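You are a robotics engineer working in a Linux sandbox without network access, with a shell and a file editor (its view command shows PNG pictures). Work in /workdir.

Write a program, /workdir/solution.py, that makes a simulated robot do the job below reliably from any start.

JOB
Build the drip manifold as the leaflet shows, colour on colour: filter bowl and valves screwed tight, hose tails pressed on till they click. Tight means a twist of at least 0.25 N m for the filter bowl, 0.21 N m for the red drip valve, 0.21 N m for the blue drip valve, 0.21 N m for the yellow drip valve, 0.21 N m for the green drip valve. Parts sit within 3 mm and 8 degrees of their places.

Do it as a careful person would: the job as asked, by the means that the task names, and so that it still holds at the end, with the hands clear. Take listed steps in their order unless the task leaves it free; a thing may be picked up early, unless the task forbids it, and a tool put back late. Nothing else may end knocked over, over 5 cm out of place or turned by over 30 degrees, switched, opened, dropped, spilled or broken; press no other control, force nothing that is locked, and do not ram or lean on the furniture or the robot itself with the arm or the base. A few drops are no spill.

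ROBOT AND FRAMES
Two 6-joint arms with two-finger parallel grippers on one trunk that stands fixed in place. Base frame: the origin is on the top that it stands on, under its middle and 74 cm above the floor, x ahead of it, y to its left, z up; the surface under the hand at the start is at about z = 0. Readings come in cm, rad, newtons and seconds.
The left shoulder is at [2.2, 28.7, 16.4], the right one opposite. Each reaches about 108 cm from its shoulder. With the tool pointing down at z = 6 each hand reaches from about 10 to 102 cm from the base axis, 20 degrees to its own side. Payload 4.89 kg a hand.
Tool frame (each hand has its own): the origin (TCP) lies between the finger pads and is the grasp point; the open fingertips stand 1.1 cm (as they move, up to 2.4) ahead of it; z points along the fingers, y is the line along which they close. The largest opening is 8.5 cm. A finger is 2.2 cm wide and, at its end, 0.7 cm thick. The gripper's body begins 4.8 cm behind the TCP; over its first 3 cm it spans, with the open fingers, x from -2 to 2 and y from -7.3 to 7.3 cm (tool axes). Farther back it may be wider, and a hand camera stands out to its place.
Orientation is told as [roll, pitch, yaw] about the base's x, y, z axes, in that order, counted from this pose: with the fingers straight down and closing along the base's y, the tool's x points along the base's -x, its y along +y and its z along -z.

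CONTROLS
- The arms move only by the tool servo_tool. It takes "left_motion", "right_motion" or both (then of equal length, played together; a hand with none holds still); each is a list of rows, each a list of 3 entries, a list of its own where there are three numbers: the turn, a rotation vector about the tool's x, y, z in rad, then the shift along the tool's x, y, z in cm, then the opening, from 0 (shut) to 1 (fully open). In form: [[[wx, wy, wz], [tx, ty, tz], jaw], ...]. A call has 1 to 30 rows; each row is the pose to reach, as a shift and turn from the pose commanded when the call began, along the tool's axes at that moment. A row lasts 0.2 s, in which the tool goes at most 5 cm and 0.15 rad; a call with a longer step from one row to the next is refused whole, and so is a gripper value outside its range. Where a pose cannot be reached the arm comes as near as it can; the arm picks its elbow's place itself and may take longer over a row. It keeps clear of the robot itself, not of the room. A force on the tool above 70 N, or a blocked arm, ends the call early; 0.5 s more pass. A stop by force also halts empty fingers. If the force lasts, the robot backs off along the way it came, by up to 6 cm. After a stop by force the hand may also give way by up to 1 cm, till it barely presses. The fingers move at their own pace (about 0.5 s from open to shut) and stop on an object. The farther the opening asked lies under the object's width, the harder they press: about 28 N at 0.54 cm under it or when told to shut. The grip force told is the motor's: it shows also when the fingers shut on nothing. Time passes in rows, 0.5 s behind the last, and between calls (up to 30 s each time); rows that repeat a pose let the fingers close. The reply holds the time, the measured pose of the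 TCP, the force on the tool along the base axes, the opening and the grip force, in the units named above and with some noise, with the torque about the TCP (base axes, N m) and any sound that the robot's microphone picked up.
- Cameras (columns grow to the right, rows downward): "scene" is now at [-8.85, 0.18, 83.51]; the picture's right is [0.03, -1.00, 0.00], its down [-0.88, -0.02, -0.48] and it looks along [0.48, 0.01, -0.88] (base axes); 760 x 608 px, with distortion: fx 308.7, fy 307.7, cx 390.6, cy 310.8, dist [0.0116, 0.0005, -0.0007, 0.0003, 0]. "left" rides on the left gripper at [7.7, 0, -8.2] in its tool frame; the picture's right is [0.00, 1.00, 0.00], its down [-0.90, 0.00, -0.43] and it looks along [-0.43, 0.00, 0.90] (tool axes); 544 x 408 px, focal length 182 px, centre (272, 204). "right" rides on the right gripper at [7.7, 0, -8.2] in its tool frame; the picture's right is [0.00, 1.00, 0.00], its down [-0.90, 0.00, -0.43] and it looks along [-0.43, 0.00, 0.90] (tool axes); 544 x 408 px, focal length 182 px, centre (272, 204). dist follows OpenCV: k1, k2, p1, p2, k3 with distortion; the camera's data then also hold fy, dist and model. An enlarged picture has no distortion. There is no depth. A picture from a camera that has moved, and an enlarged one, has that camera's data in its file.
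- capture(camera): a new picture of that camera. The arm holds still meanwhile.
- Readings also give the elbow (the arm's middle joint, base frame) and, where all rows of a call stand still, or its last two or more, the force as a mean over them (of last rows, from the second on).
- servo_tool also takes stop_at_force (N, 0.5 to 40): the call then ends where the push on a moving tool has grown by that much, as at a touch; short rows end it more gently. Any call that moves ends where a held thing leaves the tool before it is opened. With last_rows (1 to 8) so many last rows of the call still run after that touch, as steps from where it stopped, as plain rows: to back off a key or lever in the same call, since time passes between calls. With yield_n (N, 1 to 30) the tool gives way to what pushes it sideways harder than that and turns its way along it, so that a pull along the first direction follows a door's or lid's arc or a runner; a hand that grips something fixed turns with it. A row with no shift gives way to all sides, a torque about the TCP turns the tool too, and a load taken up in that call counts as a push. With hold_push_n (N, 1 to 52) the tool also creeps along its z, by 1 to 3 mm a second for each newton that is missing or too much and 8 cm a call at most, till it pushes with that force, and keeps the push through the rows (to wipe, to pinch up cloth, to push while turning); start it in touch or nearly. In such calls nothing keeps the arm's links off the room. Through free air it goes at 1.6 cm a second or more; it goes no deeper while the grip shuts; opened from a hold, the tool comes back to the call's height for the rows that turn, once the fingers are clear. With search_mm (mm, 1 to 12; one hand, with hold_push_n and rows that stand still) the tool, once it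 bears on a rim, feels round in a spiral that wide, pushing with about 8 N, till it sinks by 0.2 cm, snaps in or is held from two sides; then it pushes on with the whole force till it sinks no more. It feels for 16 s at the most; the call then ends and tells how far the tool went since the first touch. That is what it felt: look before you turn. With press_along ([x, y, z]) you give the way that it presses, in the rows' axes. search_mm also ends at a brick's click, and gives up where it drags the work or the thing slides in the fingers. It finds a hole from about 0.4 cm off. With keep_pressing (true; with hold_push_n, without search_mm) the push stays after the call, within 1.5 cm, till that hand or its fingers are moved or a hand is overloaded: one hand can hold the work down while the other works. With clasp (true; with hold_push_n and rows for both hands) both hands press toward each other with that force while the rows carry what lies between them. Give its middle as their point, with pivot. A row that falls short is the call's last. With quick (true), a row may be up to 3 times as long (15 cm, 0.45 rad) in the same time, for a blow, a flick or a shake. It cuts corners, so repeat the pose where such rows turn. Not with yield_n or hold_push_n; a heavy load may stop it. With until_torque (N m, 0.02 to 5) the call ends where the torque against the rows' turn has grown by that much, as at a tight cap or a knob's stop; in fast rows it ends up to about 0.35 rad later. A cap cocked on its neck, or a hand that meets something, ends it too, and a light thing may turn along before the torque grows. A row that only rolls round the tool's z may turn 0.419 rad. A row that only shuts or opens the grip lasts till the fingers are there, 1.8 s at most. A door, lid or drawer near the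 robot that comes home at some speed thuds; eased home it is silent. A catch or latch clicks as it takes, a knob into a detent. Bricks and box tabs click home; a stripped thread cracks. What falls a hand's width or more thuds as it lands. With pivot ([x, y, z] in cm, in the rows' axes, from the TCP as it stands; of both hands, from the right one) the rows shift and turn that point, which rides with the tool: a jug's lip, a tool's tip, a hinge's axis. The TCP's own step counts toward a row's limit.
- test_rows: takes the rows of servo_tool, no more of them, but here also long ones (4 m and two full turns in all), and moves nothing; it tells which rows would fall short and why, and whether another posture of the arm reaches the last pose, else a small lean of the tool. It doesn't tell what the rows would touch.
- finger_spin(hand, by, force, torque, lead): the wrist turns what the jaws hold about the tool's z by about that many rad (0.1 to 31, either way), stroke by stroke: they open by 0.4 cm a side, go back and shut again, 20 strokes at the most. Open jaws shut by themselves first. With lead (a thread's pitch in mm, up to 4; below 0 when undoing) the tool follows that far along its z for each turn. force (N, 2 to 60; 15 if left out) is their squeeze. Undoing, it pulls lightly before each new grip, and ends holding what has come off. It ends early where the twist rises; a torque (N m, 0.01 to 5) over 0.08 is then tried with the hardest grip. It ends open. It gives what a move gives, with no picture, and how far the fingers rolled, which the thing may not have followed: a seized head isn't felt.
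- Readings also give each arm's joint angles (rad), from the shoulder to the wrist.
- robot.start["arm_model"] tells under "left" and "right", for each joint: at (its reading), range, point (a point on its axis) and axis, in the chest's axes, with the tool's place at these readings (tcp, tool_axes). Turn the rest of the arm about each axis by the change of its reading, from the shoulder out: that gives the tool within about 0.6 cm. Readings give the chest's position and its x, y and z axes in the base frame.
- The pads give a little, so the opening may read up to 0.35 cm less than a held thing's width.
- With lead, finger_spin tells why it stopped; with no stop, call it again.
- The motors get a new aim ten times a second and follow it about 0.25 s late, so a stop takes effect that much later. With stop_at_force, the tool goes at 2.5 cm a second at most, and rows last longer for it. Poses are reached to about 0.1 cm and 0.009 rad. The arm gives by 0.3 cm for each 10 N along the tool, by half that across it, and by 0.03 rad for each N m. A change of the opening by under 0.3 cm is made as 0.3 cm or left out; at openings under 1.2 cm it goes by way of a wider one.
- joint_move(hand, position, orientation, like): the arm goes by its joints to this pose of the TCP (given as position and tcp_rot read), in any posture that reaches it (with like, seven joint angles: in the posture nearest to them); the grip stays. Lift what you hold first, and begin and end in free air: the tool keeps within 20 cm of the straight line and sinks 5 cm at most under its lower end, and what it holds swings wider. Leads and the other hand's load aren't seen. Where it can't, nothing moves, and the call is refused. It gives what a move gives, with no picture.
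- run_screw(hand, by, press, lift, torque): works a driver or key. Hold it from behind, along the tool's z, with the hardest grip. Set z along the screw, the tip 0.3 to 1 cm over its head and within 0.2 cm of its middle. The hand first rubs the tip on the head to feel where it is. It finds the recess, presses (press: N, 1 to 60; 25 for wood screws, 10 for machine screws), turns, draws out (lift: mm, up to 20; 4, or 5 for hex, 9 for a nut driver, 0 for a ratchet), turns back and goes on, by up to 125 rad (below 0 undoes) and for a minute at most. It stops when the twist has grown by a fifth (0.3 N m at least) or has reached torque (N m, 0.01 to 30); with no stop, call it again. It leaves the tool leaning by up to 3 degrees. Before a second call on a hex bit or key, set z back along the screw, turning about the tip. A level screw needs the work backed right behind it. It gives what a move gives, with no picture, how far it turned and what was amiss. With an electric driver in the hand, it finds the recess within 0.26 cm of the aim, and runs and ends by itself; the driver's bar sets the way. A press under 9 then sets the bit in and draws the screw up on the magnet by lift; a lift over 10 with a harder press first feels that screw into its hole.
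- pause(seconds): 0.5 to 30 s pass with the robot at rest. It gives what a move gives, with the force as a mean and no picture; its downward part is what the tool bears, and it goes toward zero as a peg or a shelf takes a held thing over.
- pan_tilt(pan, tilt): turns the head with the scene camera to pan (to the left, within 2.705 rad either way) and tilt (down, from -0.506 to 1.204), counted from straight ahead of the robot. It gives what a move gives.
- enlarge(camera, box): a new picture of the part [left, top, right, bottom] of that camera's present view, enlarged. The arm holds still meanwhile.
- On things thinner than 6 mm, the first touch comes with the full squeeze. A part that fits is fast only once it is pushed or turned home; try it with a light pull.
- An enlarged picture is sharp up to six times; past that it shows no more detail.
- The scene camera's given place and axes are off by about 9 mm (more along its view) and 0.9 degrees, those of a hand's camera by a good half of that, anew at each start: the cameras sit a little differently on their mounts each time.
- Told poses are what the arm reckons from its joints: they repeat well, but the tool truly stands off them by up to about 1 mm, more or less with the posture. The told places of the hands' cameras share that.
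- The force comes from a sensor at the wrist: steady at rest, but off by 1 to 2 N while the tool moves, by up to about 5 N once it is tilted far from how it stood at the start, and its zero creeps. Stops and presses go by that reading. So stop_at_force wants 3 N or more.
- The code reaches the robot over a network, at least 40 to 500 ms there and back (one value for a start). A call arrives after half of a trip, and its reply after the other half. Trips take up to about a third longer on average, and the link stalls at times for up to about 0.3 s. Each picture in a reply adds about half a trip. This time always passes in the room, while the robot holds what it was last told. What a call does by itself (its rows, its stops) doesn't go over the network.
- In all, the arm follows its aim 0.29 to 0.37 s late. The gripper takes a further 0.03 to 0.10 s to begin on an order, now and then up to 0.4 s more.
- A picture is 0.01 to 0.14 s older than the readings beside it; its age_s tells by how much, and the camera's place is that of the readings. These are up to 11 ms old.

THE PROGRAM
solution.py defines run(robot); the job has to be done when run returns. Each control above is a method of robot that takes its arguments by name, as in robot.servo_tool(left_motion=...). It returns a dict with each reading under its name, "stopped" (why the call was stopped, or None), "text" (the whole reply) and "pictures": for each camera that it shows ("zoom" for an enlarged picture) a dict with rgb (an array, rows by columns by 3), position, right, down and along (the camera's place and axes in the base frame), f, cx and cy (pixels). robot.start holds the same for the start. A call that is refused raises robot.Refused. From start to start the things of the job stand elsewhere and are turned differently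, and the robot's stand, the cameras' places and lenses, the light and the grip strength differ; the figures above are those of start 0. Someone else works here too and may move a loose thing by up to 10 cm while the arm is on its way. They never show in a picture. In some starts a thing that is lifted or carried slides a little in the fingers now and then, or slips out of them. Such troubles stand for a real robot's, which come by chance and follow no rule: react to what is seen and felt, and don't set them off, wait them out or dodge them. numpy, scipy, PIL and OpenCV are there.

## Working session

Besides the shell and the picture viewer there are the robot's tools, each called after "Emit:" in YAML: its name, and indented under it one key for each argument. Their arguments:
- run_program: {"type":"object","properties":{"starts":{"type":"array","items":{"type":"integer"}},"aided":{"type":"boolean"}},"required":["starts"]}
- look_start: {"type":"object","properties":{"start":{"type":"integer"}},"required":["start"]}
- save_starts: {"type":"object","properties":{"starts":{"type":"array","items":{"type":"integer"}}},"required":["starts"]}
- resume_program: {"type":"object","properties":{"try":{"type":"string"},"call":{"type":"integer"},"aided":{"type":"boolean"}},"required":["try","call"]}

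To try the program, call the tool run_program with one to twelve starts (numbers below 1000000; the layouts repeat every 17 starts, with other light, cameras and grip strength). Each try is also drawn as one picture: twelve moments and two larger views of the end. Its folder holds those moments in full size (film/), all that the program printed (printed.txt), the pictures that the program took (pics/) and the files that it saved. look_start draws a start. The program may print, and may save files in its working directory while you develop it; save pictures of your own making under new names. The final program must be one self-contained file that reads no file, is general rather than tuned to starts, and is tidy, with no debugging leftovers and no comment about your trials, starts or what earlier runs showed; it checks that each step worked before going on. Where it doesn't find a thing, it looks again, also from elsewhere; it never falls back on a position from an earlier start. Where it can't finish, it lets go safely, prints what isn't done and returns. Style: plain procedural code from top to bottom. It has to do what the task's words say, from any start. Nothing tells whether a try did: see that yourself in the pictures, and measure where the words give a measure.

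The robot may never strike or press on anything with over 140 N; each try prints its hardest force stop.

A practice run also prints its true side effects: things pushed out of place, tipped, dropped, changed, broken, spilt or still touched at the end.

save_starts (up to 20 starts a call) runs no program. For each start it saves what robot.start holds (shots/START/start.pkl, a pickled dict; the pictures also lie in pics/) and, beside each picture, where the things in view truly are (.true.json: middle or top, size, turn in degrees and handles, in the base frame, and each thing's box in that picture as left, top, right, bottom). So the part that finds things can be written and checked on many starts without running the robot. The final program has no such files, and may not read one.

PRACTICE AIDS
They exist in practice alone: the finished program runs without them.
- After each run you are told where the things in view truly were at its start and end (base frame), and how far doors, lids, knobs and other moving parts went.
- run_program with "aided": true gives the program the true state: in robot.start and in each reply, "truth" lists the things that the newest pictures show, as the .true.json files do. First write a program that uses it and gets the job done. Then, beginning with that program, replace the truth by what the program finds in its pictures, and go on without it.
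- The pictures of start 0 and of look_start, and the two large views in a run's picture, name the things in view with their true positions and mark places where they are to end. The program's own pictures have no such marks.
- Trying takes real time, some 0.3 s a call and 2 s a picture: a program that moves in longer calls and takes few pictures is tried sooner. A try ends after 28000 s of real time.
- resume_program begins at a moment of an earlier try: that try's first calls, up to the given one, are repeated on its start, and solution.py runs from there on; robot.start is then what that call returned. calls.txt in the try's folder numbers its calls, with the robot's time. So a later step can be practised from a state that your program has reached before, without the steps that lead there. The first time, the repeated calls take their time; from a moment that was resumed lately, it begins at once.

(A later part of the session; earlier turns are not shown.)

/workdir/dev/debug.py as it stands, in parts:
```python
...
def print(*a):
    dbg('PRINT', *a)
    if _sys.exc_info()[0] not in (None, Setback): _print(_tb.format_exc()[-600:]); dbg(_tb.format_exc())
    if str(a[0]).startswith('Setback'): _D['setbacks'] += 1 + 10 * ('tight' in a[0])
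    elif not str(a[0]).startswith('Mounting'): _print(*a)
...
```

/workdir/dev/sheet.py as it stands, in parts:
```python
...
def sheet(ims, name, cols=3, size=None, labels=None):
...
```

```bash
cd /workdir; cat src/f_job.py
```

```text
# ---------------------------------------------------------------- looking round

SURVEY_Z = 32
SURVEYS = (((54, 51), (54, 31), (54, 10), (38, 10), (38, 31), (38, 51)),
           ((46, 60), (62, 58), (62, 40), (46, 40), (46, 20), (46, 0), (28, 0), (28, 22), (33, 40), (28, 60)))


def park():
    move(raised(tool_pose(), SURVEY_Z))
    move(upright_pose((38, 52 * SIDES[state.hand], SURVEY_Z), 0))


def use(hand):
    """Makes that hand the one at work; the other waits at its side of the table."""
    if hand != state.hand:
        park()
    state.hand = hand


def use_hand_for(place):
    """Takes the hand on that side, or the other if the first has found no room for this part."""
    hand, other = sorted(SIDES, reverse=bool(place[1] < (5 if state.hand == "left" else 18)))
    in_reach = np.linalg.norm(place[:2] - state.bases[other]) < ARM_REACH - 4
    use(other if in_reach and state.cramped.count(hand) > state.cramped.count(other) else hand)


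def view_from(place, z, box=WIDE):
    """A view with the TCP over the place, at that height if there is room."""
    pose = upright_pose(off_base(np.r_[np.clip(place[0], 22, 64), place[1], z], KEEP_OUT, ARM_REACH), 0)
    travel(raised(pose, clear_height([pose])) if z < SURVEY_Z else pose)
    command("pause", seconds=0.5)
    return look(box)


def survey(places):
    """Views of the whole table, each half by its own hand."""
    views = {}
    for hand in sorted(SIDES, key=lambda hand: hand != state.hand):
        use(hand)
        views[hand] = [view_from((x, y * SIDES[hand]), SURVEY_Z, NARROW) for x, y in places]
    return views


def calibrate_camera():
    """Finds how the hand's camera sits on its mount and how it shows colours, from three views of the board."""
    for z in (18, 21):
        centre, views = state.board["origin"], []
        move(upright_pose(centre + [3, 0, SURVEY_Z], 0))
        for yaw in np.array([-1.6, 0, 1.6]) * SIDES[state.hand]:
            move(upright_pose(centre + turn(yaw * UP) @ [3, 0, z], yaw))
            command("pause", seconds=0.5)
            views.append(look())
        board, fix, support = calibrate(detect_board(views[-1:], []) or state.board, views)
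        if support > 0.55:
            state.board, state.fixes[state.hand], state.gains[state.hand] = board, fix, white_balance(board, views)
            return
    raise Setback("the board is not clearly seen")


def take_stock(views):
    """Updates the loose parts that the views show, and looks in them for those that are lost."""
    for part in state.loose:
        showing = [view for view in views if in_picture(view, skin(part)).mean() > 0.9]
        if part["likeness"] and len(showing) > 1:
            anew = refined(part, showing)
            if anew["likeness"] > SURE:
                part.update(anew)
            elif anew["likeness"] < UNLIKE:
                part["likeness"] = 0
    lost, known = ([part for part in state.loose if bool(part["likeness"]) == sure] for sure in (False, True))
    scenery = scenery_of(state.board, state.leaflet) + [skin(part) for part in known]
    taken = known + fittings(state.board) + state.mirages
    found = detect_parts(views, [name_of(part) for part in lost], scenery, taken)
    for part in lost:
        index = next((i for i, one in enumerate(found) if name_of(one) == name_of(part)), None)
        if index is not None:
            part.update(found.pop(index))


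def get_bearings(places):
    """Finds the board, the leaflet, the parts and the free table."""
    views = survey(places)
    state.board = detect_board(sum(views.values(), []), [])
    if not state.board:
        raise Setback("the board is not in sight")
    for hand in reversed(list(views)):
        use(hand)
        calibrate_camera()
    views = [balanced(corrected(view, state.fixes[hand]), state.gains[hand]) for hand in views for view in views[hand]]
    state.leaflet = detect_leaflet(views)
    if not state.leaflet:
        raise Setback("the leaflet is not in sight")
    state.loose = [dict(solid(kind, colour, -50 * UP, np.eye(3)), likeness=0) for kind, colour, _ in steps()]
    take_stock(views)
    state.bare = bare_table(views)


def search(part, effort):
    """Looks for a lost part round its last place, and with more effort over the whole table."""
    if effort == 0 and part["origin"][2] > -10:
        use_hand_for(part["origin"])
        offsets = (10, -9, 0), (10, 9, 0), (-2, 9, 0), (-2, -9, 0)
        take_stock([view_from(part["origin"] + offset, 26) for offset in offsets])
    elif effort < 3:
        take_stock(sum(survey(SURVEYS[effort % 2 - 1]).values(), []))
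        state.mirages = []


def inspect(part):
    """Measures a part from close by; if in doubt, from more sides and with a fresh search."""
    place = middle(part)
    use_hand_for(place)
    views = [view_from(place + offset, place[2] + 11) for offset in ((2, -8, 0), (2, 8, 0))]
    best = refined(part, views, thorough=True)
    if best["likeness"] > SURE + 0.03 and can_rest(best):
        part.update(best)
    else:
        views += [view_from(place + offset, place[2] + 11) for offset in ((9, 1, 0), (-4, 1, 0))]
        best, part["likeness"] = refined(part, views, thorough=True), 0
    take_stock(views)
    if best["likeness"] > max(LIKELY, part["likeness"]) and can_rest(best):
        part.update(best)
    if part["kind"] == "valve":
        part["lever"] = lever_direction(part, views)


def locate(name):
    """A loose part of that name, measured from close by."""
    part = min((part for part in state.loose if name_of(part) == name), key=lambda part: part["likeness"])
    efforts = iter(range(6))
    for _ in range(6):
        if not part["likeness"]:
            search(part, next(efforts))
            continue
        expected = dict(part)
        inspect(part)
        if not part["likeness"]:
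            state.mirages.append(expected)
        elif np.linalg.norm(middle(part) - middle(expected)) < 3:
            return part
    raise Setback("it is nowhere to be seen")


def check_board(unfinished=()):
    """Measures the board's place anew, since work on it shifts it; unfinished parts hide some of it."""
    def edges_of(board, eye):
        return board_outline(dict(board, mounted=[*board["mounted"], *unfinished]), eye)

    command("pause", seconds=0.5)
    back, board = tool_pose(), state.board
    for _ in range(3):
        view = look(WIDE)
        board = fit(board, edges_of, [view], FLAT, (0.6, 0.4, 0.3, 0.2, 0.15, 0.15), board["origin"])
        if edge_support(view, *edges_of(board, view["eye"])) > 0.55:
            state.board = board
            return
        views = [view_from(state.board["origin"] + (6, aside, 0), SURVEY_Z) for aside in (-6, 6)]
        board = detect_board(views, state.board["mounted"]) or state.board
        back, state.board = compose(board, relative(state.board, back)), board
        travel(back)
    raise Setback("the board is not clearly seen")


def check_grip():
    """Measures how the part sits in the fingers; it may have slid or swivelled there."""
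    if state.held["kind"] in RINGS and reading("finger_gap") < 0.5:
        # It has flipped over and lies flat between the pads.
        ahead = 4.5 if state.held["kind"] == "seal" else 1.4
        state.held.update(origin=np.array([0, -0.18, ahead]), axes=turn([-np.pi / 2, 0, 0]))
        return
    pose, hinge = tool_pose(), np.eye(3)[0 if state.held["kind"] == "seal" else 1]
    part, pivot = compose(pose, state.held), backed(pose, -2 if state.held["kind"] in RINGS else -1.5)["origin"]
    view = look_at(skin(part), 1.2)
    view["free"] = view["whole"]
    reaches = (0.3, 0.2, 0.15, 0.1, 0.1)
    tight, loose = np.r_[0.3, 0.03, 0.08, 0.01 + 0.02 * hinge], np.r_[1, 0.03, 1, 0.01 + 0.2 * hinge]
    if part["kind"] in RINGS:
        tight = loose = [0.3, 0.05, 0.08 if part["kind"] == "seal" else 1, 0.2, 0.1, 0.01]
    best = rated(fit(part, outline, [view], tight, reaches, pivot, pose["axes"]), [view])
    shifts = grid(span(-1.2, 1.2, 0.15), [0], span(-1.5, 1.5, 0.15) * loose[2]) @ pose["axes"].T
    needed = best["likeness"] + 0.1
    for tilt in np.linspace(-0.75, 0.75, 11) if best["likeness"] < 0.75 else ():
        slid = moved(part, 0, tilt * pose["axes"] @ hinge, pivot)
        slid = moved(slid, shifts[shift_scores(view, slid, shifts).argmax()])
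        slid = rated(fit(slid, outline, [view], loose, reaches, pivot, pose["axes"]), [view])
        if slid["likeness"] > max(needed, best["likeness"]):
            best = slid
    state.held = relative(pose, best)


# ---------------------------------------------------------------- handling

# For each kind of part, the height of its bottom as it meets its place, as it rests there, and once home.
HEIGHTS = {"screen": (7.64, 6.2, 6.2), "seal": (11.6, 6.2, 6.2), "bowl": (7.64, 7.2, 6.6),
           "washer": (7.88, 6.24, 6.24), "valve": (7.88, 7.1, 6.6), "tail": (12.4, 10.8, 10.6)}
# The twist that is aimed at in tightening, and the least that counts when the fingers slip sooner.
TWISTS = {"bowl": (0.48, 0.36), "valve": (0.38, 0.29)}


def steps():
    """Kind, colour and place on the board of each part, in the leaflet's order."""
    order = [("screen", "white", HEAD), ("seal", "orange", HEAD), ("bowl", "black", HEAD)]
    order += [("washer", "orange", port) for port in PORTS]
    order += [(kind, colour, port) for kind in ("valve", "tail") for colour, port in zip(state.board["colours"], PORTS)]
    return [(kind, colour, (*place[:2], HEIGHTS[kind][2])) for kind, colour, place in order]


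def place_of(step, z):
    return to_world(state.board, (*step[2][:2], z))


def reach_round(part, ways):
    """Brings the open fingers round the part, with a last look on the way; returns the grasp."""
    grasp = plan_grasp(part, ways)
    pose, width, gap = grasp["pose"], grasp["width"], grasp["gap"]
    travel(backed(pose, HOVER), gap)
    command("pause", seconds=0.5)
    view = look_at(skin(part), 1.5)
    anew = fit(part, outline, [view], [0.4, 0.4, 0.03, 1e-3, 1e-3, 1e-3], (0.4, 0.3, 0.2, 0.15, 0.1), middle(part))
    if likeness(view, anew) < UNLIKE:
        part["likeness"] = 0
        raise Setback("it is no longer where it was")
    pose = moved(pose, middle(anew) - middle(part))
    part.update(anew)
    move(backed(pose, HOVER - 2))
    touched = move(backed(pose, 1), guard=6)
    if not touched:
        settle(backed(pose, 1))
        touched = move(pose, guard=4, step=0.2)
    if touched:
        # The fingertips swing forward as they close, so they need that much room.
        move(backed(tool_pose(), tip_ahead(width) - tip_ahead(gap) + (0 if part["kind"] in RINGS else 0.1)))
    return dict(grasp, short=np.linalg.norm(tool_pose()["origin"] - pose["origin"]))


def ease_off(seal):
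    """Lifts the seal half off its peg, which leaves no room for a finger inside it.

    The ring folds up under the least squeeze, so the fingers close only till they feel it.
    Returns False if the fingers find that it lies flat on something instead.
    """
    if reach_round(seal, rim_grasps)["short"] > 0.4:
        move(backed(tool_pose(), HOVER))
        return False
    for gap in 2 * SHAPES["seal"]["radius"] - 0.04 * np.arange(1, 9):
        set_gap(gap + 0.4)
        set_gap(gap)
        if reading("finger_force") > 0.55:
            break
    lifted, heights = backed(tool_pose(), 1), height_map(without=seal)
    way = min(np.outer((1, -1), lifted["axes"][:, 0]),
              key=lambda way: max(3, heights[near(seal["origin"] + 3 * way, 3)].max()))
    state.tried.append(lifted["axes"])
    follow([lifted, lifted, moved(lifted, 1.1 * way), moved(lifted, 2.2 * way)])
    seal.update(moved(seal, 1.2 * way))
    let_go(7)
    return True


def pick(part):
    """Grips the part and lifts it clear."""
    grasp = reach_round(part, wall_grasps if part["kind"] == "seal" else grasps)
    state.tried.append(grasp["pose"]["axes"])
    if grasp["short"] > (0.8 if part["kind"] in RINGS else max(grasp["depth"], 0.3)):
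        state.bumps += [to_world(tool_pose(), box_points(tip, 0.3)) for tip in finger_boxes(reading("finger_gap"))[::5]]
        raise Setback("something is in the way of the fingers")
    if abs(set_gap(0) - grasp["width"]) > 0.45:
        set_gap(grasp["gap"])
        raise Setback("the fingers missed it")
    state.loose = [other for other in state.loose if other is not part]
    state.held = relative(tool_pose(), solid(*name_of(part), part["origin"], part["axes"]))
    aside = middle(state.held)[1]
    state.held = moved(state.held, np.array([0, np.sign(aside) * SEAL_WALL * (part["kind"] == "seal") - aside, 0]))
    move(moved(tool_pose(), 3 * UP), step=0.8)
    if heights_of([leaflet_points(state.leaflet)])[cells(skin(part))].any():
        move(backed(tool_pose(), 7), step=1)
    state.tried, state.bumps = [], []


def let_go(distance):
    """Opens the fingers a little and draws them back."""
    set_gap(reading("finger_gap") + 0.9)
    move(backed(tool_pose(), distance), step=2)


def set_down():
    """Leaves the held part on a free spot of the table."""
    state.placed = False
    check_grip()
    pose = plan_set_down()
    travel(moved(pose, 4 * UP))
    if not move(moved(pose, UP), guard=4):
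        move(moved(pose, -UP), guard=4, step=0.2)
    state.loose.append(dict(compose(tool_pose(), state.held), likeness=LIKELY))
    let_go(7)


def held_slant():
    return angle_between(state.held["axes"][:, 2], -UP)


def fetch(name):
    """Takes a part so that it points along the fingers; one that lies is stood up first."""
    for _ in range(6):
        part = locate(name)
        on_peg = name[0] == "seal" and part["origin"][2] > 1.3 and angle_between(part["axes"][:, 2], UP) < 0.15
        if on_peg and ease_off(part):
            continue
        pick(part)
        if held_slant() < END_ON:
            return
        set_down()
    raise Setback("it cannot be taken the right way up")


def held_height():
    return compose(tool_pose(), state.held)["origin"][2]


def lower_onto(step, axes):
    """Lowers the held part from above its place; returns whether it is ready to be let go."""
    kind, (entry, rest, _) = step[0], HEIGHTS[step[0]]
    above = pose_holding(place_of(step, entry + 0.6), axes)
    if move(above, guard=5):
        return False
    settle(above)
    if kind == "seal":
        # The finger inside the ring has no room beside the screen, so the ring slides down by itself.
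        return True
    if not move(pose_holding(place_of(step, rest - 0.9), axes), guard=4, step=0.15):
        return False
    slack = 0.9 if kind == "washer" else 0.25
    if held_height() > rest + slack:
        servo(still_rows(3, 0), hold_push_n=6, search_mm=4, press_along=[float(v) for v in -above["axes"][2]])
    return held_height() < rest + 1.4 * slack


def put_on(step):
    """Carries the held part to its place, lowers it and lets go of it."""
    kind, (entry, rest, _) = step[0], HEIGHTS[step[0]]
    hover = entry + {"seal": 3, "bowl": 7}.get(kind, 5)
    for _ in range(3):
        axes = plan_placing(place_of(step, entry if kind == "seal" else rest))
        travel(pose_holding(place_of(step, hover), axes))
        state.placed = True
        check_board()
        check_grip()
        if held_slant() > END_ON + 0.1 or abs(reading("finger_gap") - GRIPS[kind][0]) > 0.45:
            raise Setback("it has shifted in the fingers")
        state.tried.append(axes)
        move(pose_holding(place_of(step, hover - 1.5), axes))
        if lower_onto(step, axes):
            let_go(4 if kind == "seal" else 8)
            return
        move(moved(tool_pose(), (hover - held_height()) * UP), step=1)
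    raise Setback("it does not go onto its place")


def seat_ring(step, ring):
    """Brings down a ring that is stuck on the thread.

    If it hangs askew, one finger pushes its low side in and wipes that upward. Then both fingertips push it home.
    """
    (inner, _), outer = SHAPES[step[0]]["profile"][0], SHAPES[step[0]]["radius"]
    low, wide, narrow = unit(ring["axes"][:, 2] * (1, 1, 0)), 2 * outer + 1.6, 2 * inner + 0.3
    below = place_of(step, step[2][2] - 0.3 + tip_ahead(wide))
    poses = [upright_pose(below, np.arctan2(low[1], low[0]) + yaw) for yaw in YAWS]
    pose = plan_on_board(below, poses, [40 * (pose["axes"][:, 0] @ low) ** 2 for pose in poses], wide)
    travel(backed(pose, 7), wide)
    if angle_between(ring["axes"][:, 2], UP) > 0.3 and not move(pose, guard=4):
        inward = -0.98 * np.sign(pose["axes"][:, 1] @ low) * pose["axes"][:, 1]
        corners = [moved(pose, shift) for shift in (0, inward, inward + 1.8 * UP, 2.8 * UP)]
        follow([one for a, b in zip(corners, corners[1:]) for one in line(a, b, 0.2)], guard=12)
    pose = dict(pose, origin=place_of(step, step[2][2] + 0.5 + tip_ahead(narrow)))
    move(backed(pose, 2.5))
    set_gap(narrow)
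    move(pose, guard=6, step=0.2)
    let_go(8)


def seen_on_place(step, height):
    """The part as it shows on its place: level at about that height or, if it is a ring, askew."""
    check_board([(*step[:2], HEAD + height * UP)] if step[0] == "bowl" else [])
    place, radius = place_of(step, height), SHAPES[step[0]]["radius"]
    beside = [one for one in fittings(state.board) if np.linalg.norm(one["origin"][:2] - place[:2]) < 1]
    level = dict(solid(*step[:2], place, np.eye(3)), beside=beside)
    guesses = [(moved(level, rise * UP), [0.02, 0.02, 1, 0.02, 0.02, 1e-3]) for rise in (0, 0.6, 1.3)]
    for way in circle(1, 0, 8) if step[0] in RINGS else ():
        askew = moved(level, UP + 0.15 * radius * way, 0.4 * np.cross(UP, way), place)
        guesses.append((askew, [0.2, 0.2, 0.3 if step[0] == "seal" else 0.03, 0.1, 0.1, 1e-3]))
    views = [look_at(skin(level) + 0.6 * UP, 2)]
    for aside in (-7, 7) if step[0] == "seal" else ():
        travel(upright_pose(place + (0, aside, 11), 0))
        command("pause", seconds=0.5)
        views.append(look_at(skin(level) + 0.6 * UP, 2))
    fits = [rated(fit(guess, outline, views, freedom, (0.4, 0.3, 0.2, 0.15, 0.1), guess["origin"]), views)
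            for guess, freedom in guesses]
    return max(fits, key=lambda part: part["likeness"] - 0.05 * (part["origin"][2] > height + 0.5))


def height_on_place(step, expected):
    """The height at which the part sits on its place; one that sits badly counts as loose again."""
    ring = step[0] in RINGS
    for count in range(4 if ring else 2):
        if count and ring:
            seat_ring(step, part)
        elif count:
            travel(upright_pose(place_of(step, tool_pose()["origin"][2]), heading(tool_pose())))
        part = seen_on_place(step, expected)
        shows = part["likeness"] > 0.45
        if shows and part["origin"][2] < HEIGHTS[step[0]][1] + 0.35:
            return part["origin"][2]
    if not (ring and shows):
        state.placed = False
        state.loose.append(dict(part, beside=[], likeness=part["likeness"] * shows))
    raise Setback("it does not sit on its place")


def regrip(goal, width):
    """Lets go of a screwed part, winds the wrist back by half a turn and grips again.

    Returns what the sensor reads for no twist at all.
    """
    set_gap(width + 0.8)
    pose = tool_pose()
    twist = attitude(pose)[1]
    back = np.pi if twist + np.pi < MAX_TWIST else 0
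    rolls = [dict(pose, axes=pose["axes"] @ turn(-angle * UP)) for angle in np.arange(1, 9) * np.pi / 8 if back]
    follow(rolls + [upright_pose(goal, heading(pose) + twist + back)] * 3)
    no_twist = reading("torque")[2]
    if set_gap(0) < width - 0.45:
        raise Setback("the fingers missed it")
    return no_twist


def room_to_turn():
    return attitude(tool_pose())[1] + MAX_TWIST


def stroke():
    """Turns the gripped part clockwise by up to half a turn; returns whether it resisted."""
    count = int(np.clip(room_to_turn() * 12 / np.pi, 1, 12))
    rows = [row(k * np.pi / 12 * UP, (0, 0, 0), 0) for k in range(1, count + 1)]
    return "torque" in (servo(rows, hold_push_n=5, until_torque=0.1)["stopped"] or "")


def tighten(aim, no_twist):
    """Turns on in small steps, pressing the board to the table; returns the greatest twist felt at rest."""
    twist = 0
    for count in range(14):
        if twist > aim or room_to_turn() < -0.05 or (count > 3 and twist < 0.1):
            break
        servo([row(angle * UP, (0, 0, 0), 0) for angle in (0, 0.03, 0.06)], hold_push_n=10)
        twist = max(twist, reading("torque")[2] - no_twist)
    return twist


def screw_tight(step):
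    """Screws the part down in half turns till it resists, and tightens it."""
    (width, height), (aim, least), pose = GRIPS[step[0]], TWISTS[step[0]], tool_pose()
    goal = place_of(step, step[2][2] + height + tip_ahead(width) - 0.6)
    pose = upright_pose(goal, heading(pose) + attitude(pose)[1])
    move(backed(pose, 6), width + 0.8)
    if move(pose, guard=6):
        raise Setback("something is in the way of the fingers")
    for _ in range(11):
        no_twist = regrip(goal, width)
        if stroke() and tighten(aim, no_twist) > least:
            let_go(8)
            return
    raise Setback("it does not get tight")


def press_home(step):
    """Presses on the top of the hose tail with shut fingers till it clicks."""
    pose = tool_pose()
    top = place_of(step, HEIGHTS["tail"][1] + SHAPES["tail"]["height"] + tip_ahead(0))
    pose = upright_pose(top, heading(pose) + attitude(pose)[1])
    move(backed(pose, 3))
    set_gap(0)
    for push in (36, 50):
        move(backed(pose, 1))
        settle(backed(pose, 1))
        if move(backed(pose, -0.8), guard=4, step=0.25):
            servo(still_rows(8, 0), hold_push_n=push)
        move(backed(pose, 5))
        if "snap" in state.sounds or "click" in state.sounds:
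            set_gap(FULL_GAP)
            return
    raise Setback("it does not click")


def mount(step):
    """Fetches one part, puts it on and fastens it, with a look at it after each."""
    kind, (_, rest, home) = step[0], HEIGHTS[step[0]]
    if state.held:
        set_down()
    if not state.placed:
        fetch(step[:2])
        state.sounds = ""
        put_on(step)
    height = height_on_place(step, rest)
    if rest != home:
        fasten = press_home if kind == "tail" else screw_tight
        fasten(step)
        height = height_on_place(step, home)
    if height > home + 0.35:
        raise Setback("it sits too high")
    state.board["mounted"].append(step)


def back_off():
    """After a setback: notes a dropped part as lost and takes the fingers out of the way."""
    command("pause", seconds=1)
    if state.held and fingers_empty():
        if not state.placed:
            state.loose.append(dict(solid(*name_of(state.held), tool_pose()["origin"] * (1, 1, 0), np.eye(3)), likeness=0))
        state.held = None
    if not state.held:
        let_go(float(np.clip(clear_height([tool_pose()]) - tool_pose()["origin"][2], 0, HOVER)))


def attempt(task, argument, tries):
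    """Runs a task till it works out, at most that many times; returns whether it did.

    A refused call and a picture that shows too little to compute with count as setbacks too.
    """
    for count in range(tries):
        try:
            if count:
                back_off()
            task(argument)
            return True
        except (Setback, state.robot.Refused, ValueError, cv2.error) as setback:
            print(f"Setback: {setback}")
    return False


def withdraw(_):
    """Puts down whatever is still held and takes the hand away."""
    back_off()
    if state.held:
        set_down()
    park()


def run(robot):
    begin(robot)
    for hand in SIDES:
        use(hand)
    if not any(attempt(get_bearings, places, 1) for places in SURVEYS * 2):
        attempt(withdraw, None, 2)
        print("Not done: the whole manifold, since the board or the leaflet was not found.")
        return
    for step in steps():
        print(f"Mounting the {step[1]} {step[0]}.")
        state.tried, state.bumps, state.cramped, state.placed = [], [], [], False
        if not attempt(mount, step, 7):
            break
    attempt(withdraw, None, 3)
    missing = [f"{colour} {kind}" for kind, colour, _ in steps()[len(state.board["mounted"]):]]
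    print(f"Not done: {', '.join(missing)}." if missing else "The manifold is built.")
```

```bash
cd /workdir; cat dev/build.sh; cat dev/rbuild.py; ls dev; cat dev/debug*.py | head -150; sed -n 380,470p runs/037_start312/calls.txt | awk '{printf "%s:%s:%s ", $1,$2,$4}'; ls runs/037_start312/pics | tail -70 | tr '\n' ' '; ls runs | grep -E "start(6|23|40|57|74|91|108|125|142|159|176|193|210)$"
```

```text
#!/bin/bash
# usage: build.sh [LIMIT]   (without LIMIT: the clean program)
cd /workdir
python3 - <<'PY'
import glob
open('solution.py','w').write('\n\n\n'.join(open(f).read().strip('\n') for f in sorted(glob.glob('src/[a-y]_*.py')))+'\n')
PY
if [ -n "$1" ]; then echo "LIMIT=$1; STOP_AFTER=${2:-99}" >> solution.py; cat dev/debug.py >> solution.py; fi
python3 -m py_compile solution.py && wc -l solution.py
# usage: rbuild.py RUN CALL script.py LIMIT : solution.py = program + debug + state at CALL + script (defines go())
import sys,pickle,zlib,base64,os
run,call,script,limit=sys.argv[1:5]; call=int(call)
os.system(f'/workdir/dev/build.sh {limit}')
S=pickle.load(open(f'/workdir/runs/{run}/snaps.pkl','rb')); k=max(n for n in S if n<=call); s=S[k]
P=[p for p in pickle.load(open(f'/workdir/runs/{run}/pics.pkl','rb')) if k<p['n']<=call]
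if P: p=P[-1]; s.update(board=p['board'],loose=p['loose'],held=p['held'],hand=p['cam'])
open('/workdir/solution.py','a').write(f'''
import zlib,base64
_S={base64.b64encode(zlib.compress(pickle.dumps(s)))!r}
{open(script).read()}
def _run(robot):
    vars(state).update(_pk.loads(zlib.decompress(base64.b64decode(_S)))); state.robot=robot; state.readings={{}}; state.bumps=[]
    command('pause',seconds=0.5); state.gaps[state.hand]=0 if state.held else reading('finger_gap')
    go()
''')
base.py
build.sh
cal0.npy
cand0.pkl
cand1.pkl
col.pkl
debug.py
e1.py
e2.py
e3.py
e4.py
e5.py
e6.py
ed.py
ev.sh
feat.pkl
fix.pkl
fix9.pkl
lg.sh
lib.py
m1.py
m2.py
meas.py
noroom.pkl
p1.py
p2.py
p3.py
p4.py
p5.py
r1.py
r2.py
r3.py
r4.py
r5.py
r6.py
rbuild.py
sc.sh
sheet.py
stress.py
t0.py
t1.py
t10.py
t11.py
t12.py
t2.py
t20.py
t21.py
t22.py
t23.py
t24.py
t25.py
t26.py
t27.py
t3.py
t30.py
t31.py
t32.py
t33.py
t34.py
t35.py
t36.py
t37.py
t38.py
t39.py
t4.py
t40.py
t41.py
t42.py
t43.py
t44.py
t45.py
t46.py
t5.py
t6.py
t7.py
t8.py
t9.py
v.py
v7.py
v9.py
w10.pkl
w9.pkl
x1.py
x2.py
x3.py
x4.py
x5.py
xbuild.sh
xh.py
# ---- development only
import pickle as _pk, time as _tm, sys as _sys, traceback as _tb, copy as _cp
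np.set_printoptions(precision=2, suppress=True, linewidth=200)
_D = dict(t0=_tm.time(), pics=[], n=0, limit=LIMIT, log=open('log.txt', 'w'), truth={}, setbacks=0)
class _Watchdog(BaseException): pass
_print = print
def dbg(*a):
    _print(f"[{_D['n']} {getattr(state, 'readings', {}).get('time_s')}]", *a, file=_D['log'], flush=True)
def print(*a):
    dbg('PRINT', *a)
    if _sys.exc_info()[0] not in (None, Setback): _print(_tb.format_exc()[-600:]); dbg(_tb.format_exc())
    if str(a[0]).startswith('Setback'): _D['setbacks'] += 1 + 10 * ('tight' in a[0])
    elif not str(a[0]).startswith('Mounting'): _print(*a)
_command = command
def command(control, **arguments):
    if _tm.time() - _D['t0'] > _D['limit'] or _D['n'] > 4000: raise _Watchdog()
    f = _sys._getframe(1); names = []
    while f and len(names) < 7 and f.f_code.co_name not in ('run', 'mount', 'attempt'): names.append(f.f_code.co_name); f = f.f_back
    tag = '<'.join([n for n in names if n not in ('servo', 'follow', 'look', 'wrapped', '<listcomp>', '<genexpr>')][:3])
    r = _command(control, **arguments); _D['n'] += 1; h = state.hand
    for t in r.get('truth') or []: _D['truth'][t['name'] + (str(np.round(t['centre'])) if 'washer' in t['name'] else '')] = dict(t, n=_D['n'])
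    if control == 'enlarge':
        p = dict(r['pictures']['zoom'])
        p.update(cam=h, tag=tag, n=_D['n'], truth=r.get('truth'), tool=tool_pose(), fix=state.fixes[h].copy(), gains=state.gains[h].copy(), gap=reading('finger_gap'), **_cp.deepcopy(dict(held=state.held, board=state.board, loose=state.loose, leaflet=state.leaflet)))
        p['rgb'] = cv2.imencode('.jpg', p['rgb'], [cv2.IMWRITE_JPEG_QUALITY, 97, cv2.IMWRITE_JPEG_SAMPLING_FACTOR, cv2.IMWRITE_JPEG_SAMPLING_FACTOR_444])[1]
        _D['pics'].append(p); _D['last'] = r.get('truth'); dbg('  .pic', len(_D['pics']) - 1, tag)
    elif control == 'capture': pass
    elif control == 'test_rows':
        dbg('  .test', tag, r['text'][:200].replace('\n', ' | '))
    else:
        extra = [l[:150] for l in r['text'].split('\n') if not l.startswith(('left_', 'right_', 'chest', 'head', 'time_s')) and 'joints allow' not in l and 'stops so far' not in l]
        dbg('  .', tag, h[0], r[h + '_position'], r[h + '_tcp_rot'], 'F', r[h + '_force'], 'Tz', r[h + '_torque'][2], 'g', r[h + '_finger_gap'], r[h + '_finger_force'], 'j6', r[h + '_joint angles'][-1], *extra)
    return r
def _err(part):
    key = {'valve': 'drip valve'}.get(part['kind'], part['kind'])
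    ts = [t for t in _D.get('last') or [] if key in t['name'] and (part['kind'] not in ('valve', 'tail') or part['colour'] in t['name'])]
    text = f"{part['colour']} {part['kind']} mid {middle(part)} tilt {np.degrees(angle_between(UP, part['axes'][:, 2])):.1f} like {part.get('likeness', -1):.2f}"
    if ts:
        t = min(ts, key=lambda t: np.linalg.norm(middle(part) - t['centre']))
        text += f" ERR {middle(part) - t['centre']} ttilt {t.get('tilt')}"
    return text
def _wrap(name, after):
    inner = globals()[name]
    def wrapped(*a, **k):
        c = _tm.process_time(); r = inner(*a, **k)
        try: text = after(r, *a, **k)
        except Exception as e: text = 'dbg failed ' + repr(e)
        if text is not None: dbg(name.upper(), text, f'cpu {_tm.process_time() - c:.1f}')
        return r
    globals()[name] = wrapped
def _boardtext():
    b = state.board; ts = [t for t in _D.get('last') or [] if 'board' in t['name'] or 'manifold' in t['name']]
    return f"{b['origin']} yaw {np.degrees(np.arctan2(b['axes'][1, 0], b['axes'][0, 0])):.2f}" + ''.join(f" TRUE {t['centre']} {t['yaw']}" for t in ts[:1])
def _rated(r, *a):
    _D['best'] = max(_D.get('best', 0), r['likeness'])
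def _best():
    b = _D.get('best', 0); _D['best'] = 0; return f' best {b:.2f}'
def _sup(r, *a): _D['sup'] = r
_wrap('rated', _rated); _wrap('edge_support', _sup); _wrap('look', lambda *a: _best() and None)
_wrap('calibrate', lambda r, *a: f'fix {r[1] * [1, 1, 1, 100, 100, 100]} support {r[2]:.2f}')
_wrap('take_stock', lambda r, *a: ' '.join(f"{p['colour'][0]}{p['kind'][:2]}{p['likeness']:.2f}" for p in state.loose))
_wrap('white_balance', lambda r, *a: str(r))
_wrap('locate', lambda r, *a: _err(r))
_wrap('check_board', lambda r, *a: _boardtext() + f" support {_D['sup']:.2f}")
_wrap('check_grip', lambda r: _err(compose(tool_pose(), state.held)) + f" inhand {state.held['origin']} {state.held['axes'][:, 2]}" + _best())
_wrap('plan_grasp', lambda r, *a: f"slant {r['slant']} w {r['width']} cost {r['cost']:.1f} at {r['pose']['origin']} lean {attitude(r['pose'])[0]} twist {attitude(r['pose'])[1]:.2f}")
_wrap('plan_set_down', lambda r, *a: f"at {r['origin']} lean {attitude(r)[0]} part tilt {angle_between(UP, compose(r, state.held)['axes'][:, 2]):.2f}")
_wrap('pick', lambda r, *a: f"inhand {state.held['origin']} {state.held['axes'][:, 2]}")
def _snap(r, *a):
    _D.setdefault('snaps', {})[_D['n']] = _cp.deepcopy({k: v for k, v in vars(state).items() if k not in ('robot', 'readings')}); return f"resume at {_D['n']}"
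_wrap('tighten', lambda r, *a: f'{r:.2f} zero {a[1]}')
_wrap('seen_on_place', lambda r, *a: _err(r))
_wrap('mount', _snap); _wrap('get_bearings', _snap)
_mount = mount
def mount(step):
    if len(state.board['mounted']) >= globals().get('STOP_AFTER', 99) or _D['setbacks'] > 9: raise _Watchdog()
    _mount(step)
_run = run
def run(robot):
    try: _run(robot)
    except _Watchdog: _print('WATCHDOG')
    except Exception: _print(_tb.format_exc()[-900:]); dbg(_tb.format_exc())
    finally:
        _pk.dump(_D['pics'], open('pics.pkl', 'wb')); _pk.dump(_D.get('snaps'), open('snaps.pkl', 'wb')); _D['log'].close()
        _print('real', round(_tm.time() - _D['t0']), 'cpu', round(_tm.process_time()), 'pics', len(_D['pics']), 'setbacks', _D['setbacks'], 'mounted', len((state.board or {}).get('mounted', [])))
380:626.3:pause 381:627.4:servo_tool 382:629.7:servo_tool 383:647.8:servo_tool 384:649.5:servo_tool 385:651.4:servo_tool 386:652.6:pause 387:652.9:enlarge 388:653.4:enlarge 389:655.4:servo_tool 390:659.4:servo_tool 391:663.1:servo_tool 392:664.4:pause 393:664.6:enlarge 394:667.1:servo_tool 395:668.3:pause 396:668.5:enlarge 397:670.8:servo_tool 398:672.1:pause 399:672.3:enlarge 400:675.0:servo_tool 401:676.2:pause 402:676.5:enlarge 403:683.2:test_rows 404:687.1:servo_tool 405:688.4:pause 406:688.6:enlarge 407:689.9:servo_tool 408:693.1:servo_tool 409:694.4:pause 410:695.5:servo_tool 411:696.7:pause 412:697.8:servo_tool 413:699.7:servo_tool 414:700.8:servo_tool 415:702.5:pause 416:703.8:servo_tool 417:705.7:servo_tool 418:709.4:servo_tool 419:710.7:pause 420:711.0:enlarge 421:713.2:servo_tool 422:714.5:pause 423:714.7:enlarge 424:716.9:servo_tool 425:718.2:pause 426:718.4:enlarge 427:721.1:servo_tool 428:722.3:pause 429:722.5:enlarge 430:730.7:pause 431:731.8:servo_tool 432:732.8:servo_tool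 433:734.5:servo_tool 434:738.0:servo_tool 435:743.5:servo_tool 436:744.7:pause 437:745.0:enlarge 438:747.4:servo_tool 439:748.6:pause 440:748.9:enlarge 441:751.4:servo_tool 442:752.6:pause 443:752.9:enlarge 444:755.5:servo_tool 445:756.8:pause 446:757.0:enlarge 447:761.8:pause 448:762.9:servo_tool 449:764.0:servo_tool 450:765.6:servo_tool 451:769.9:servo_tool 452:773.4:servo_tool 453:774.6:pause 454:774.9:enlarge 455:777.4:servo_tool 456:778.6:pause 457:778.8:enlarge 458:781.3:servo_tool 459:782.6:pause 460:782.8:enlarge 461:785.5:servo_tool 462:786.7:pause 463:787.0:enlarge 464:792.0:pause 465:793.1:servo_tool 466:794.1:servo_tool 467:795.8:servo_tool 468:799.1:servo_tool 469:804.2:servo_tool 470:805.4:pause 402_zoom.json 402_zoom.png 407_zoom.json 407_zoom.png 419_zoom.json 419_zoom.png 420_zoom.json 420_zoom.png 433_zoom.json 433_zoom.png 434_zoom.json 434_zoom.png 440_zoom.json 440_zoom.png 443_zoom.json 443_zoom.png 446_zoom.json 446_zoom.png 449_zoom.json 449_zoom.png 453_zoom.json 453_zoom.png 468_zoom.json 468_zoom.png 471_zoom.json 471_zoom.png 474_zoom.json 474_zoom.png 477_zoom.json 477_zoom.png 486_zoom.json 486_zoom.png 489_zoom.json 489_zoom.png 492_zoom.json 492_zoom.png 495_zoom.json 495_zoom.png 503_zoom.json 503_zoom.png 507_zoom.json 507_zoom.png 510_zoom.json 510_zoom.png 513_zoom.json 513_zoom.png 521_zoom.json 521_zoom.png 524_zoom.json 524_zoom.png 527_zoom.json 527_zoom.png 530_zoom.json 530_zoom.png 539_zoom.json 539_zoom.png 542_zoom.json 542_zoom.png 545_zoom.json 545_zoom.png 548_zoom.json 548_zoom.png 557_zoom.json 557_zoom.png 560_zoom.json 560_zoom.png 563_zoom.json 563_zoom.png 566_zoom.json 566_zoom.png 007_start23
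009_start40
023_start74
029_start91
030_start108
031_start125
032_start142
```

```bash
cd /workdir; for r in 029_start91 030_start108 031_start125 032_start142; do echo == $r; awk '/Mounting the green valve/,/Mounting the yellow valve/' runs/$r/log.txt | grep -E "LOCATE|PLAN_|PICK|PRINT|CHECK_GRIP" | cut -c1-220; done; ls runs/037_start312/pics/*.png | tail -48 | xargs -n1 basename | tr '\n' ' '; cat dev/sheet.py; cat dev/lib.py | head -60
```

```text
== 029_start91
[648 1087.4] PRINT Mounting the green valve.
[649 1093.7] PRINT Setback: a pose was out of reach
[653 1099.3] PRINT Setback: a pose was out of reach
[657 1104.9] PRINT Setback: a pose was out of reach
[661 1110.4] PRINT Setback: a pose was out of reach
[665 1116.0] PRINT Setback: a pose was out of reach
[670 1126.2] PRINT Mounting the yellow valve.
== 030_start108
[373 581.6] PRINT Mounting the green valve.
[387 603.9] LOCATE green valve mid [ 58.88 -11.29   1.31] tilt 99.0 like 0.69 ERR [-0.12  0.01 -0.09] ttilt 98 cpu 2.4
[388 603.9] PLAN_GRASP slant None w 1.6 cost 13.2 at [ 61.66 -14.01   2.85] lean [0.62 0.45 0.  ] twist -0.59 cpu 0.9
[388 603.9] PLAN_GRASP slant None w 1.6 cost 13.2 at [ 61.66 -14.01   2.85] lean [0.62 0.45 0.  ] twist -0.59 cpu 1.3
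[401 628.2] PICK inhand [ 4.21 -0.    5.35] [-0.84  0.   -0.55] cpu 1.4
[402 628.2] CHECK_GRIP green valve mid [ 61.7  -15.19   9.29] tilt 98.6 like 0.49 ERR [-0.1   0.01 -0.11] ttilt 99 inhand [4.21 0.03 5.35] [-0.83 -0.   -0.55] best 0.49 cpu 0.3
[403 628.2] PLAN_SET_DOWN at [ 60.62 -30.57   6.96] lean [ 0.31 -0.75  0.  ] part tilt 0.17 cpu 1.0
[414 649.9] LOCATE green valve mid [ 61.1 -30.3   2.9] tilt 0.0 like 0.84 ERR [-0.1  0.  -0. ] ttilt 0 cpu 0.6
[415 649.9] PLAN_GRASP slant 0 w 3.2 cost 0.1 at [ 61.1  -30.3    3.26] lean [0. 0. 0.] twist 1.07 cpu 0.3
[427 668.6] PICK inhand [ 0.05 -0.01  3.27] [-0.  0. -1.] cpu 0.4
[433 676.0] CHECK_GRIP green valve mid [27.78  3.06 15.61] tilt 0.2 like 0.83 ERR [-0.12  0.16 -0.09] ttilt 0 inhand [ 0.08 -0.06  3.31] [-0.  0. -1.] best 0.83 cpu 0.0
[478 758.8] PRINT Mounting the yellow valve.
== 031_start125
[497 765.3] PRINT Mounting the green valve.
[508 784.5] LOCATE green valve mid [ 59.04 -11.37   1.22] tilt 98.6 like 0.70 ERR [ 0.04 -0.07 -0.18] ttilt 98 cpu 1.6
[509 784.5] PLAN_GRASP slant None w 1.6 cost 13.2 at [ 61.82 -14.06   2.79] lean [0.62 0.45 0.  ] twist -0.59 cpu 1.0
[509 784.5] PLAN_GRASP slant None w 1.6 cost 13.2 at [ 61.82 -14.06   2.79] lean [0.62 0.45 0.  ] twist -0.59 cpu 1.4
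[519 806.3] PICK inhand [ 4.21 -0.02  5.37] [-0.84  0.01 -0.54] cpu 1.5
[520 806.3] CHECK_GRIP green valve mid [ 61.73 -15.16   9.28] tilt 98.0 like 0.43 ERR [-0.07 -0.06 -0.22] ttilt 100 inhand [4.25 0.07 5.42] [-0.83 -0.01 -0.55] best 0.43 cpu 0.3
[521 806.3] PLAN_SET_DOWN at [ 60.61 -30.6    7.05] lean [ 0.3  -0.75  0.  ] part tilt 0.17 cpu 1.2
[523 811.8] PRINT Setback: it slipped out of the fingers
[638 961.5] PRINT Setback: it is nowhere to be seen
[753 1113.1] PRINT Setback: it is nowhere to be seen
[868 1265.1] PRINT Setback: it is nowhere to be seen
[983 1416.6] PRINT Setback: it is nowhere to be seen
[988 1424.3] PRINT Mounting the yellow valve.
== 032_start142
[395 561.0] PRINT Mounting the green valve.
[409 581.3] LOCATE green valve mid [ 58.95 -11.35   1.3 ] tilt 98.6 like 0.68 ERR [-0.05 -0.05 -0.1 ] ttilt 98 cpu 6.0
[410 581.3] PLAN_GRASP slant None w 1.6 cost 13.2 at [ 61.74 -14.04   2.86] lean [0.62 0.45 0.  ] twist -0.59 cpu 1.0
[410 581.3] PLAN_GRASP slant None w 1.6 cost 13.2 at [ 61.74 -14.04   2.86] lean [0.62 0.45 0.  ] twist -0.59 cpu 1.4
[423 607.9] PICK inhand [4.19 0.01 5.33] [-0.84 -0.   -0.54] cpu 1.5
[424 607.9] CHECK_GRIP green valve mid [ 61.76 -15.29   9.33] tilt 98.2 like 0.59 ERR [-0.04  0.01 -0.17] ttilt 99 inhand [ 4.16 -0.05  5.34] [-0.84  0.   -0.54] best 0.59 cpu 0.3
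[425 607.9] PLAN_SET_DOWN at [ 60.52 -30.59   6.91] lean [ 0.32 -0.76  0.  ] part tilt 0.17 cpu 1.3
[436 629.0] LOCATE green valve mid [ 61.15 -30.25   2.91] tilt 0.0 like 0.88 ERR [-0.05 -0.05  0.01] ttilt 0 cpu 0.8
[437 629.0] PLAN_GRASP slant 0 w 3.2 cost 0.1 at [ 61.15 -30.25   3.28] lean [ 0. -0.  0.] twist 1.06 cpu 0.4
[446 643.8] PICK inhand [-0.01 -0.01  3.29] [ 0.    0.01 -1.  ] cpu 0.5
[452 650.9] CHECK_GRIP green valve mid [28.67  2.91 15.79] tilt 0.2 like 0.91 ERR [-0.03  0.01 -0.01] ttilt 0 inhand [ 0.03 -0.03  3.34] [ 0.01  0.01 -1.  ] best 0.91 cpu 0.1
[501 739.5] PRINT Mounting the yellow valve.
338_zoom.png 352_zoom.png 353_zoom.png 362_zoom.png 363_zoom.png 366_zoom.png 369_zoom.png 373_zoom.png 385_zoom.png 386_zoom.png 394_zoom.png 395_zoom.png 399_zoom.png 402_zoom.png 407_zoom.png 419_zoom.png 420_zoom.png 433_zoom.png 434_zoom.png 440_zoom.png 443_zoom.png 446_zoom.png 449_zoom.png 453_zoom.png 468_zoom.png 471_zoom.png 474_zoom.png 477_zoom.png 486_zoom.png 489_zoom.png 492_zoom.png 495_zoom.png 503_zoom.png 507_zoom.png 510_zoom.png 513_zoom.png 521_zoom.png 524_zoom.png 527_zoom.png 530_zoom.png 539_zoom.png 542_zoom.png 545_zoom.png 548_zoom.png 557_zoom.png 560_zoom.png 563_zoom.png 566_zoom.png import numpy as np, cv2
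def sheet(ims, name, cols=3, size=None, labels=None):
    out=[]
    size = size or ims[0].shape[1::-1]
    for i,im in enumerate(ims):
        im=np.ascontiguousarray(im)
        if im.ndim==2: im=cv2.cvtColor(im,cv2.COLOR_GRAY2RGB)
        im=cv2.resize(im,tuple(size),interpolation=cv2.INTER_AREA)
        cv2.putText(im,str(labels[i] if labels else i),(5,18),0,0.55,(255,0,255),2)
        out.append(im)
    while len(out)%cols: out.append(out[0]*0)
    g=np.vstack([np.hstack(out[i:i+cols]) for i in range(0,len(out),cols)])
    cv2.imwrite('/workdir/pics/'+name+'.png',g[...,::-1])
import sys,pickle,glob,time; sys.path.insert(0,'/workdir/dev')
from sheet import sheet
paint_maps=lambda rgb:None
for f in sorted(glob.glob('/workdir/src/[a-y]_*.py')): exec(compile(open(f).read(),f,'exec'))
np.set_printoptions(precision=3, suppress=True, linewidth=200)
STARTS=[18,19,21,22,23,25,26,27,29,30,32,33]
def load(s,run='007'):
    P=pickle.load(open(f'/workdir/runs/{run}_start{s}/pics.pkl','rb'))
    for p in P:
        if p['rgb'].ndim<3: p['rgb']=cv2.imdecode(p['rgb'],1)
    return P
S9=[34,35,36,37,39,40,42,43,46,47,49,50]
def truths(P):
    T={}
    for p in P:
        for t in p['truth'] or []: T[t['name']+(str(t['centre']) if 'washer' in t['name'] else '')]=t
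    return list(T.values())
def kc(n):
    k=[k for k in('screen','seal','bowl','washer','drip valve','tail') if k in n]
    if not k: return None,None
    k=k[0].split()[-1]; return k,(n.split()[0] if k in('valve','tail') else {'screen':'white','bowl':'black'}.get(k,'orange'))
def draw(v,X,im=None,col=(0,255,255),k=2):
    if im is None: im=cv2.resize(np.clip(v['rgb'],0,255).astype(np.uint8),None,fx=k,fy=k,interpolation=cv2.INTER_CUBIC)
    for u in (project(v,X)+.5)*k-.5:
        if np.all(np.abs(u)<5000): cv2.circle(im,tuple(int(x) for x in np.round(u*8)),9,col,-1,cv2.LINE_AA,3)
    return im
_mv=make_view
def make_view(p,fix,gains=None): return _mv(p,fix,p.get('gains',np.ones(3)) if gains is None else gains)
```

```bash
cd /workdir/dev; cat > s1.py <<'E'
from sheet import *
import sys
run=sys.argv[1]; ns=sys.argv[2:]
sheet([cv2.imread(f'/workdir/runs/{run}/pics/{int(n):03d}_zoom.png')[...,::-1] for n in ns],'a',3,(640,480),ns)
E
python3 s1.py 037_start312 440 443 446 449 453 468 471 474 477; cat ../runs/037_start312/pics/453_zoom.json; python3 -c "
import cv2;print(cv2.imread('/workdir/runs/037_start312/pics/453_zoom.png').shape)"; awk '/Mounting the green valve/,/PICK/' ../runs/032_start142/log.txt | head -50 | cut -c1-250
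```

```text
{"position": [53.72, -20.56, 19.38], "right": [0.5544, 0.6681, 0.4964], "down": [0.7512, -0.6583, 0.047], "along": [0.3582, 0.3468, -0.8669], "f": 908.7, "cx": 268.7, "cy": 339.9, "age_s": 0.028}(408, 544, 3)
[395 561.0] PRINT Mounting the green valve.
[396 563.1]   . move<park<use l [29.48, 23.01, 31.99] [-0.002, 0.011, 2.047] F [0.3, 0.6, -0.4] Tz -0.01 g 4.16 0.1 j6 2.26
[397 566.7]   . move<park<use l [38.02, 52.05, 31.98] [-0.002, 0.002, 0.0] F [0.0, 0.2, 0.4] Tz 0.0 g 4.16 0.1 j6 -0.716
[398 570.0]   . travel<view_from<inspect r [60.9, -19.31, 23.63] [0.003, 0.002, -0.002] F [0.2, -0.5, -0.7] Tz 0.03 g 8.52 0.0 j6 0.164
[399 571.1]   . view_from<inspect<locate r [60.91, -19.36, 23.64] [0.003, 0.0, -0.002] F [0.2, -0.4, -0.7] Tz 0.03 g 8.52 0.0 j6 0.164
[400 571.1]   .pic 78 view_from<inspect<locate
[401 573.5]   . travel<view_from<inspect r [60.88, -3.31, 27.94] [-0.002, 0.002, -0.002] F [0.3, -0.9, -0.5] Tz 0.02 g 8.52 0.0 j6 0.415
[402 574.6]   . view_from<inspect<locate r [60.88, -3.31, 27.93] [0.0, 0.0, -0.002] F [0.2, -0.9, -0.6] Tz 0.02 g 8.52 0.1 j6 0.415
[403 574.6]   .pic 79 view_from<inspect<locate
[404 576.7]   . travel<view_from<inspect r [63.97, -10.34, 31.82] [-0.004, 0.0, 0.007] F [0.4, -0.2, -0.6] Tz 0.01 g 8.52 0.1 j6 0.29
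[405 577.7]   . view_from<inspect<locate r [63.97, -10.33, 31.83] [-0.005, 0.0, 0.007] F [0.5, -0.2, -0.7] Tz 0.01 g 8.52 0.0 j6 0.29
[406 577.7]   .pic 80 view_from<inspect<locate
[407 580.2]   . travel<view_from<inspect r [54.99, -10.32, 17.56] [0.005, -0.002, -0.002] F [0.3, -0.4, -0.4] Tz 0.04 g 8.52 0.1 j6 0.342
[408 581.3]   . view_from<inspect<locate r [54.98, -10.32, 17.58] [0.005, -0.002, -0.002] F [0.6, -0.6, -0.4] Tz 0.03 g 8.52 0.0 j6 0.342
[409 581.3]   .pic 81 view_from<inspect<locate
[409 581.3] TAKE_STOCK gva0.68 yva0.83 bva0.93 rva0.96 gta0.92 yta0.91 bta0.90 rta0.92 cpu 4.4
[409 581.3] LOCATE green valve mid [ 58.95 -11.35   1.3 ] tilt 98.6 like 0.68 ERR [-0.05 -0.05 -0.1 ] ttilt 98 cpu 6.0
[410 581.3]   .test reachable<cheapest_reachable<plan_grasp every row is in reach
[410 581.3] PLAN_GRASP slant None w 1.6 cost 13.2 at [ 61.74 -14.04   2.86] lean [0.62 0.45 0.  ] twist -0.59 cpu 1.0
[410 581.3] PLAN_GRASP slant None w 1.6 cost 13.2 at [ 61.74 -14.04   2.86] lean [0.62 0.45 0.  ] twist -0.59 cpu 1.4
[411 592.4]   . travel<reach_round<pick r [65.42, -19.01, 9.36] [0.341, 0.7, -0.434] F [-0.4, -0.7, 0.3] Tz -0.03 g 2.2 0.0 j6 0.34
[412 593.5]   . reach_round<pick<fetch r [65.41, -19.0, 9.38] [0.338, 0.697, -0.437] F [-0.3, -0.5, 0.3] Tz -0.01 g 2.2 0.0 j6 0.342
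[413 593.5]   .pic 82 look_at<reach_round<pick
[414 594.5]   . move<reach_round<pick r [64.48, -18.03, 7.88] [0.338, 0.698, -0.436] F [-0.4, -0.8, 0.2] Tz -0.02 g 2.2 0.1 j6 0.356
[415 597.6]   . move<reach_round<pick r [62.16, -14.54, 3.62] [0.339, 0.698, -0.445] F [0.1, -1.0, 0.5] Tz 0.01 g 2.2 0.1 j6 0.417
[416 598.7]   . settle<reach_round<pick r [62.15, -14.54, 3.62] [0.339, 0.698, -0.445] F [-0.1, -0.9, 0.3] Tz -0.01 g 2.2 0.2 j6 0.417
[417 599.5]   . move<settle<reach_round r [62.04, -14.57, 3.47] [0.339, 0.698, -0.436] F [-0.3, -0.8, 0.0] Tz -0.03 g 2.2 0.0 j6 0.408
[418 600.6]   . settle<reach_round<pick r [62.05, -14.57, 3.47] [0.339, 0.698, -0.436] F [-0.3, -1.0, 0.3] Tz -0.04 g 2.2 0.1 j6 0.408
[419 601.4]   . move<settle<reach_round r [62.09, -14.67, 3.58] [0.339, 0.697, -0.436] F [0.0, -0.6, 0.3] Tz 0.0 g 2.2 0.1 j6 0.407
[420 603.3]   . move<reach_round<pick r [61.67, -13.96, 2.93] [0.339, 0.696, -0.435] F [0.0, -0.7, 0.3] Tz 0.0 g 2.2 0.0 j6 0.419
[421 604.3]   . set_gap<pick<fetch r [61.65, -13.97, 2.93] [0.346, 0.691, -0.431] F [0.0, -0.9, 0.5] Tz 0.02 g 1.6 33.0 j6 0.417
[422 605.8]   . move<pick<fetch r [61.61, -13.99, 5.91] [0.344, 0.689, -0.431] F [-0.2, -0.6, -0.2] Tz -0.04 g 1.6 32.4 j6 0.417
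[423 607.9]   . move<pick<fetch r [64.52, -17.92, 10.95] [0.339, 0.696, -0.436] F [-0.2, -0.1, -0.3] Tz 0.01 g 1.6 33.2 j6 0.358
[423 607.9] PICK inhand [4.19 0.01 5.33] [-0.84 -0.   -0.54] cpu 1.5
```

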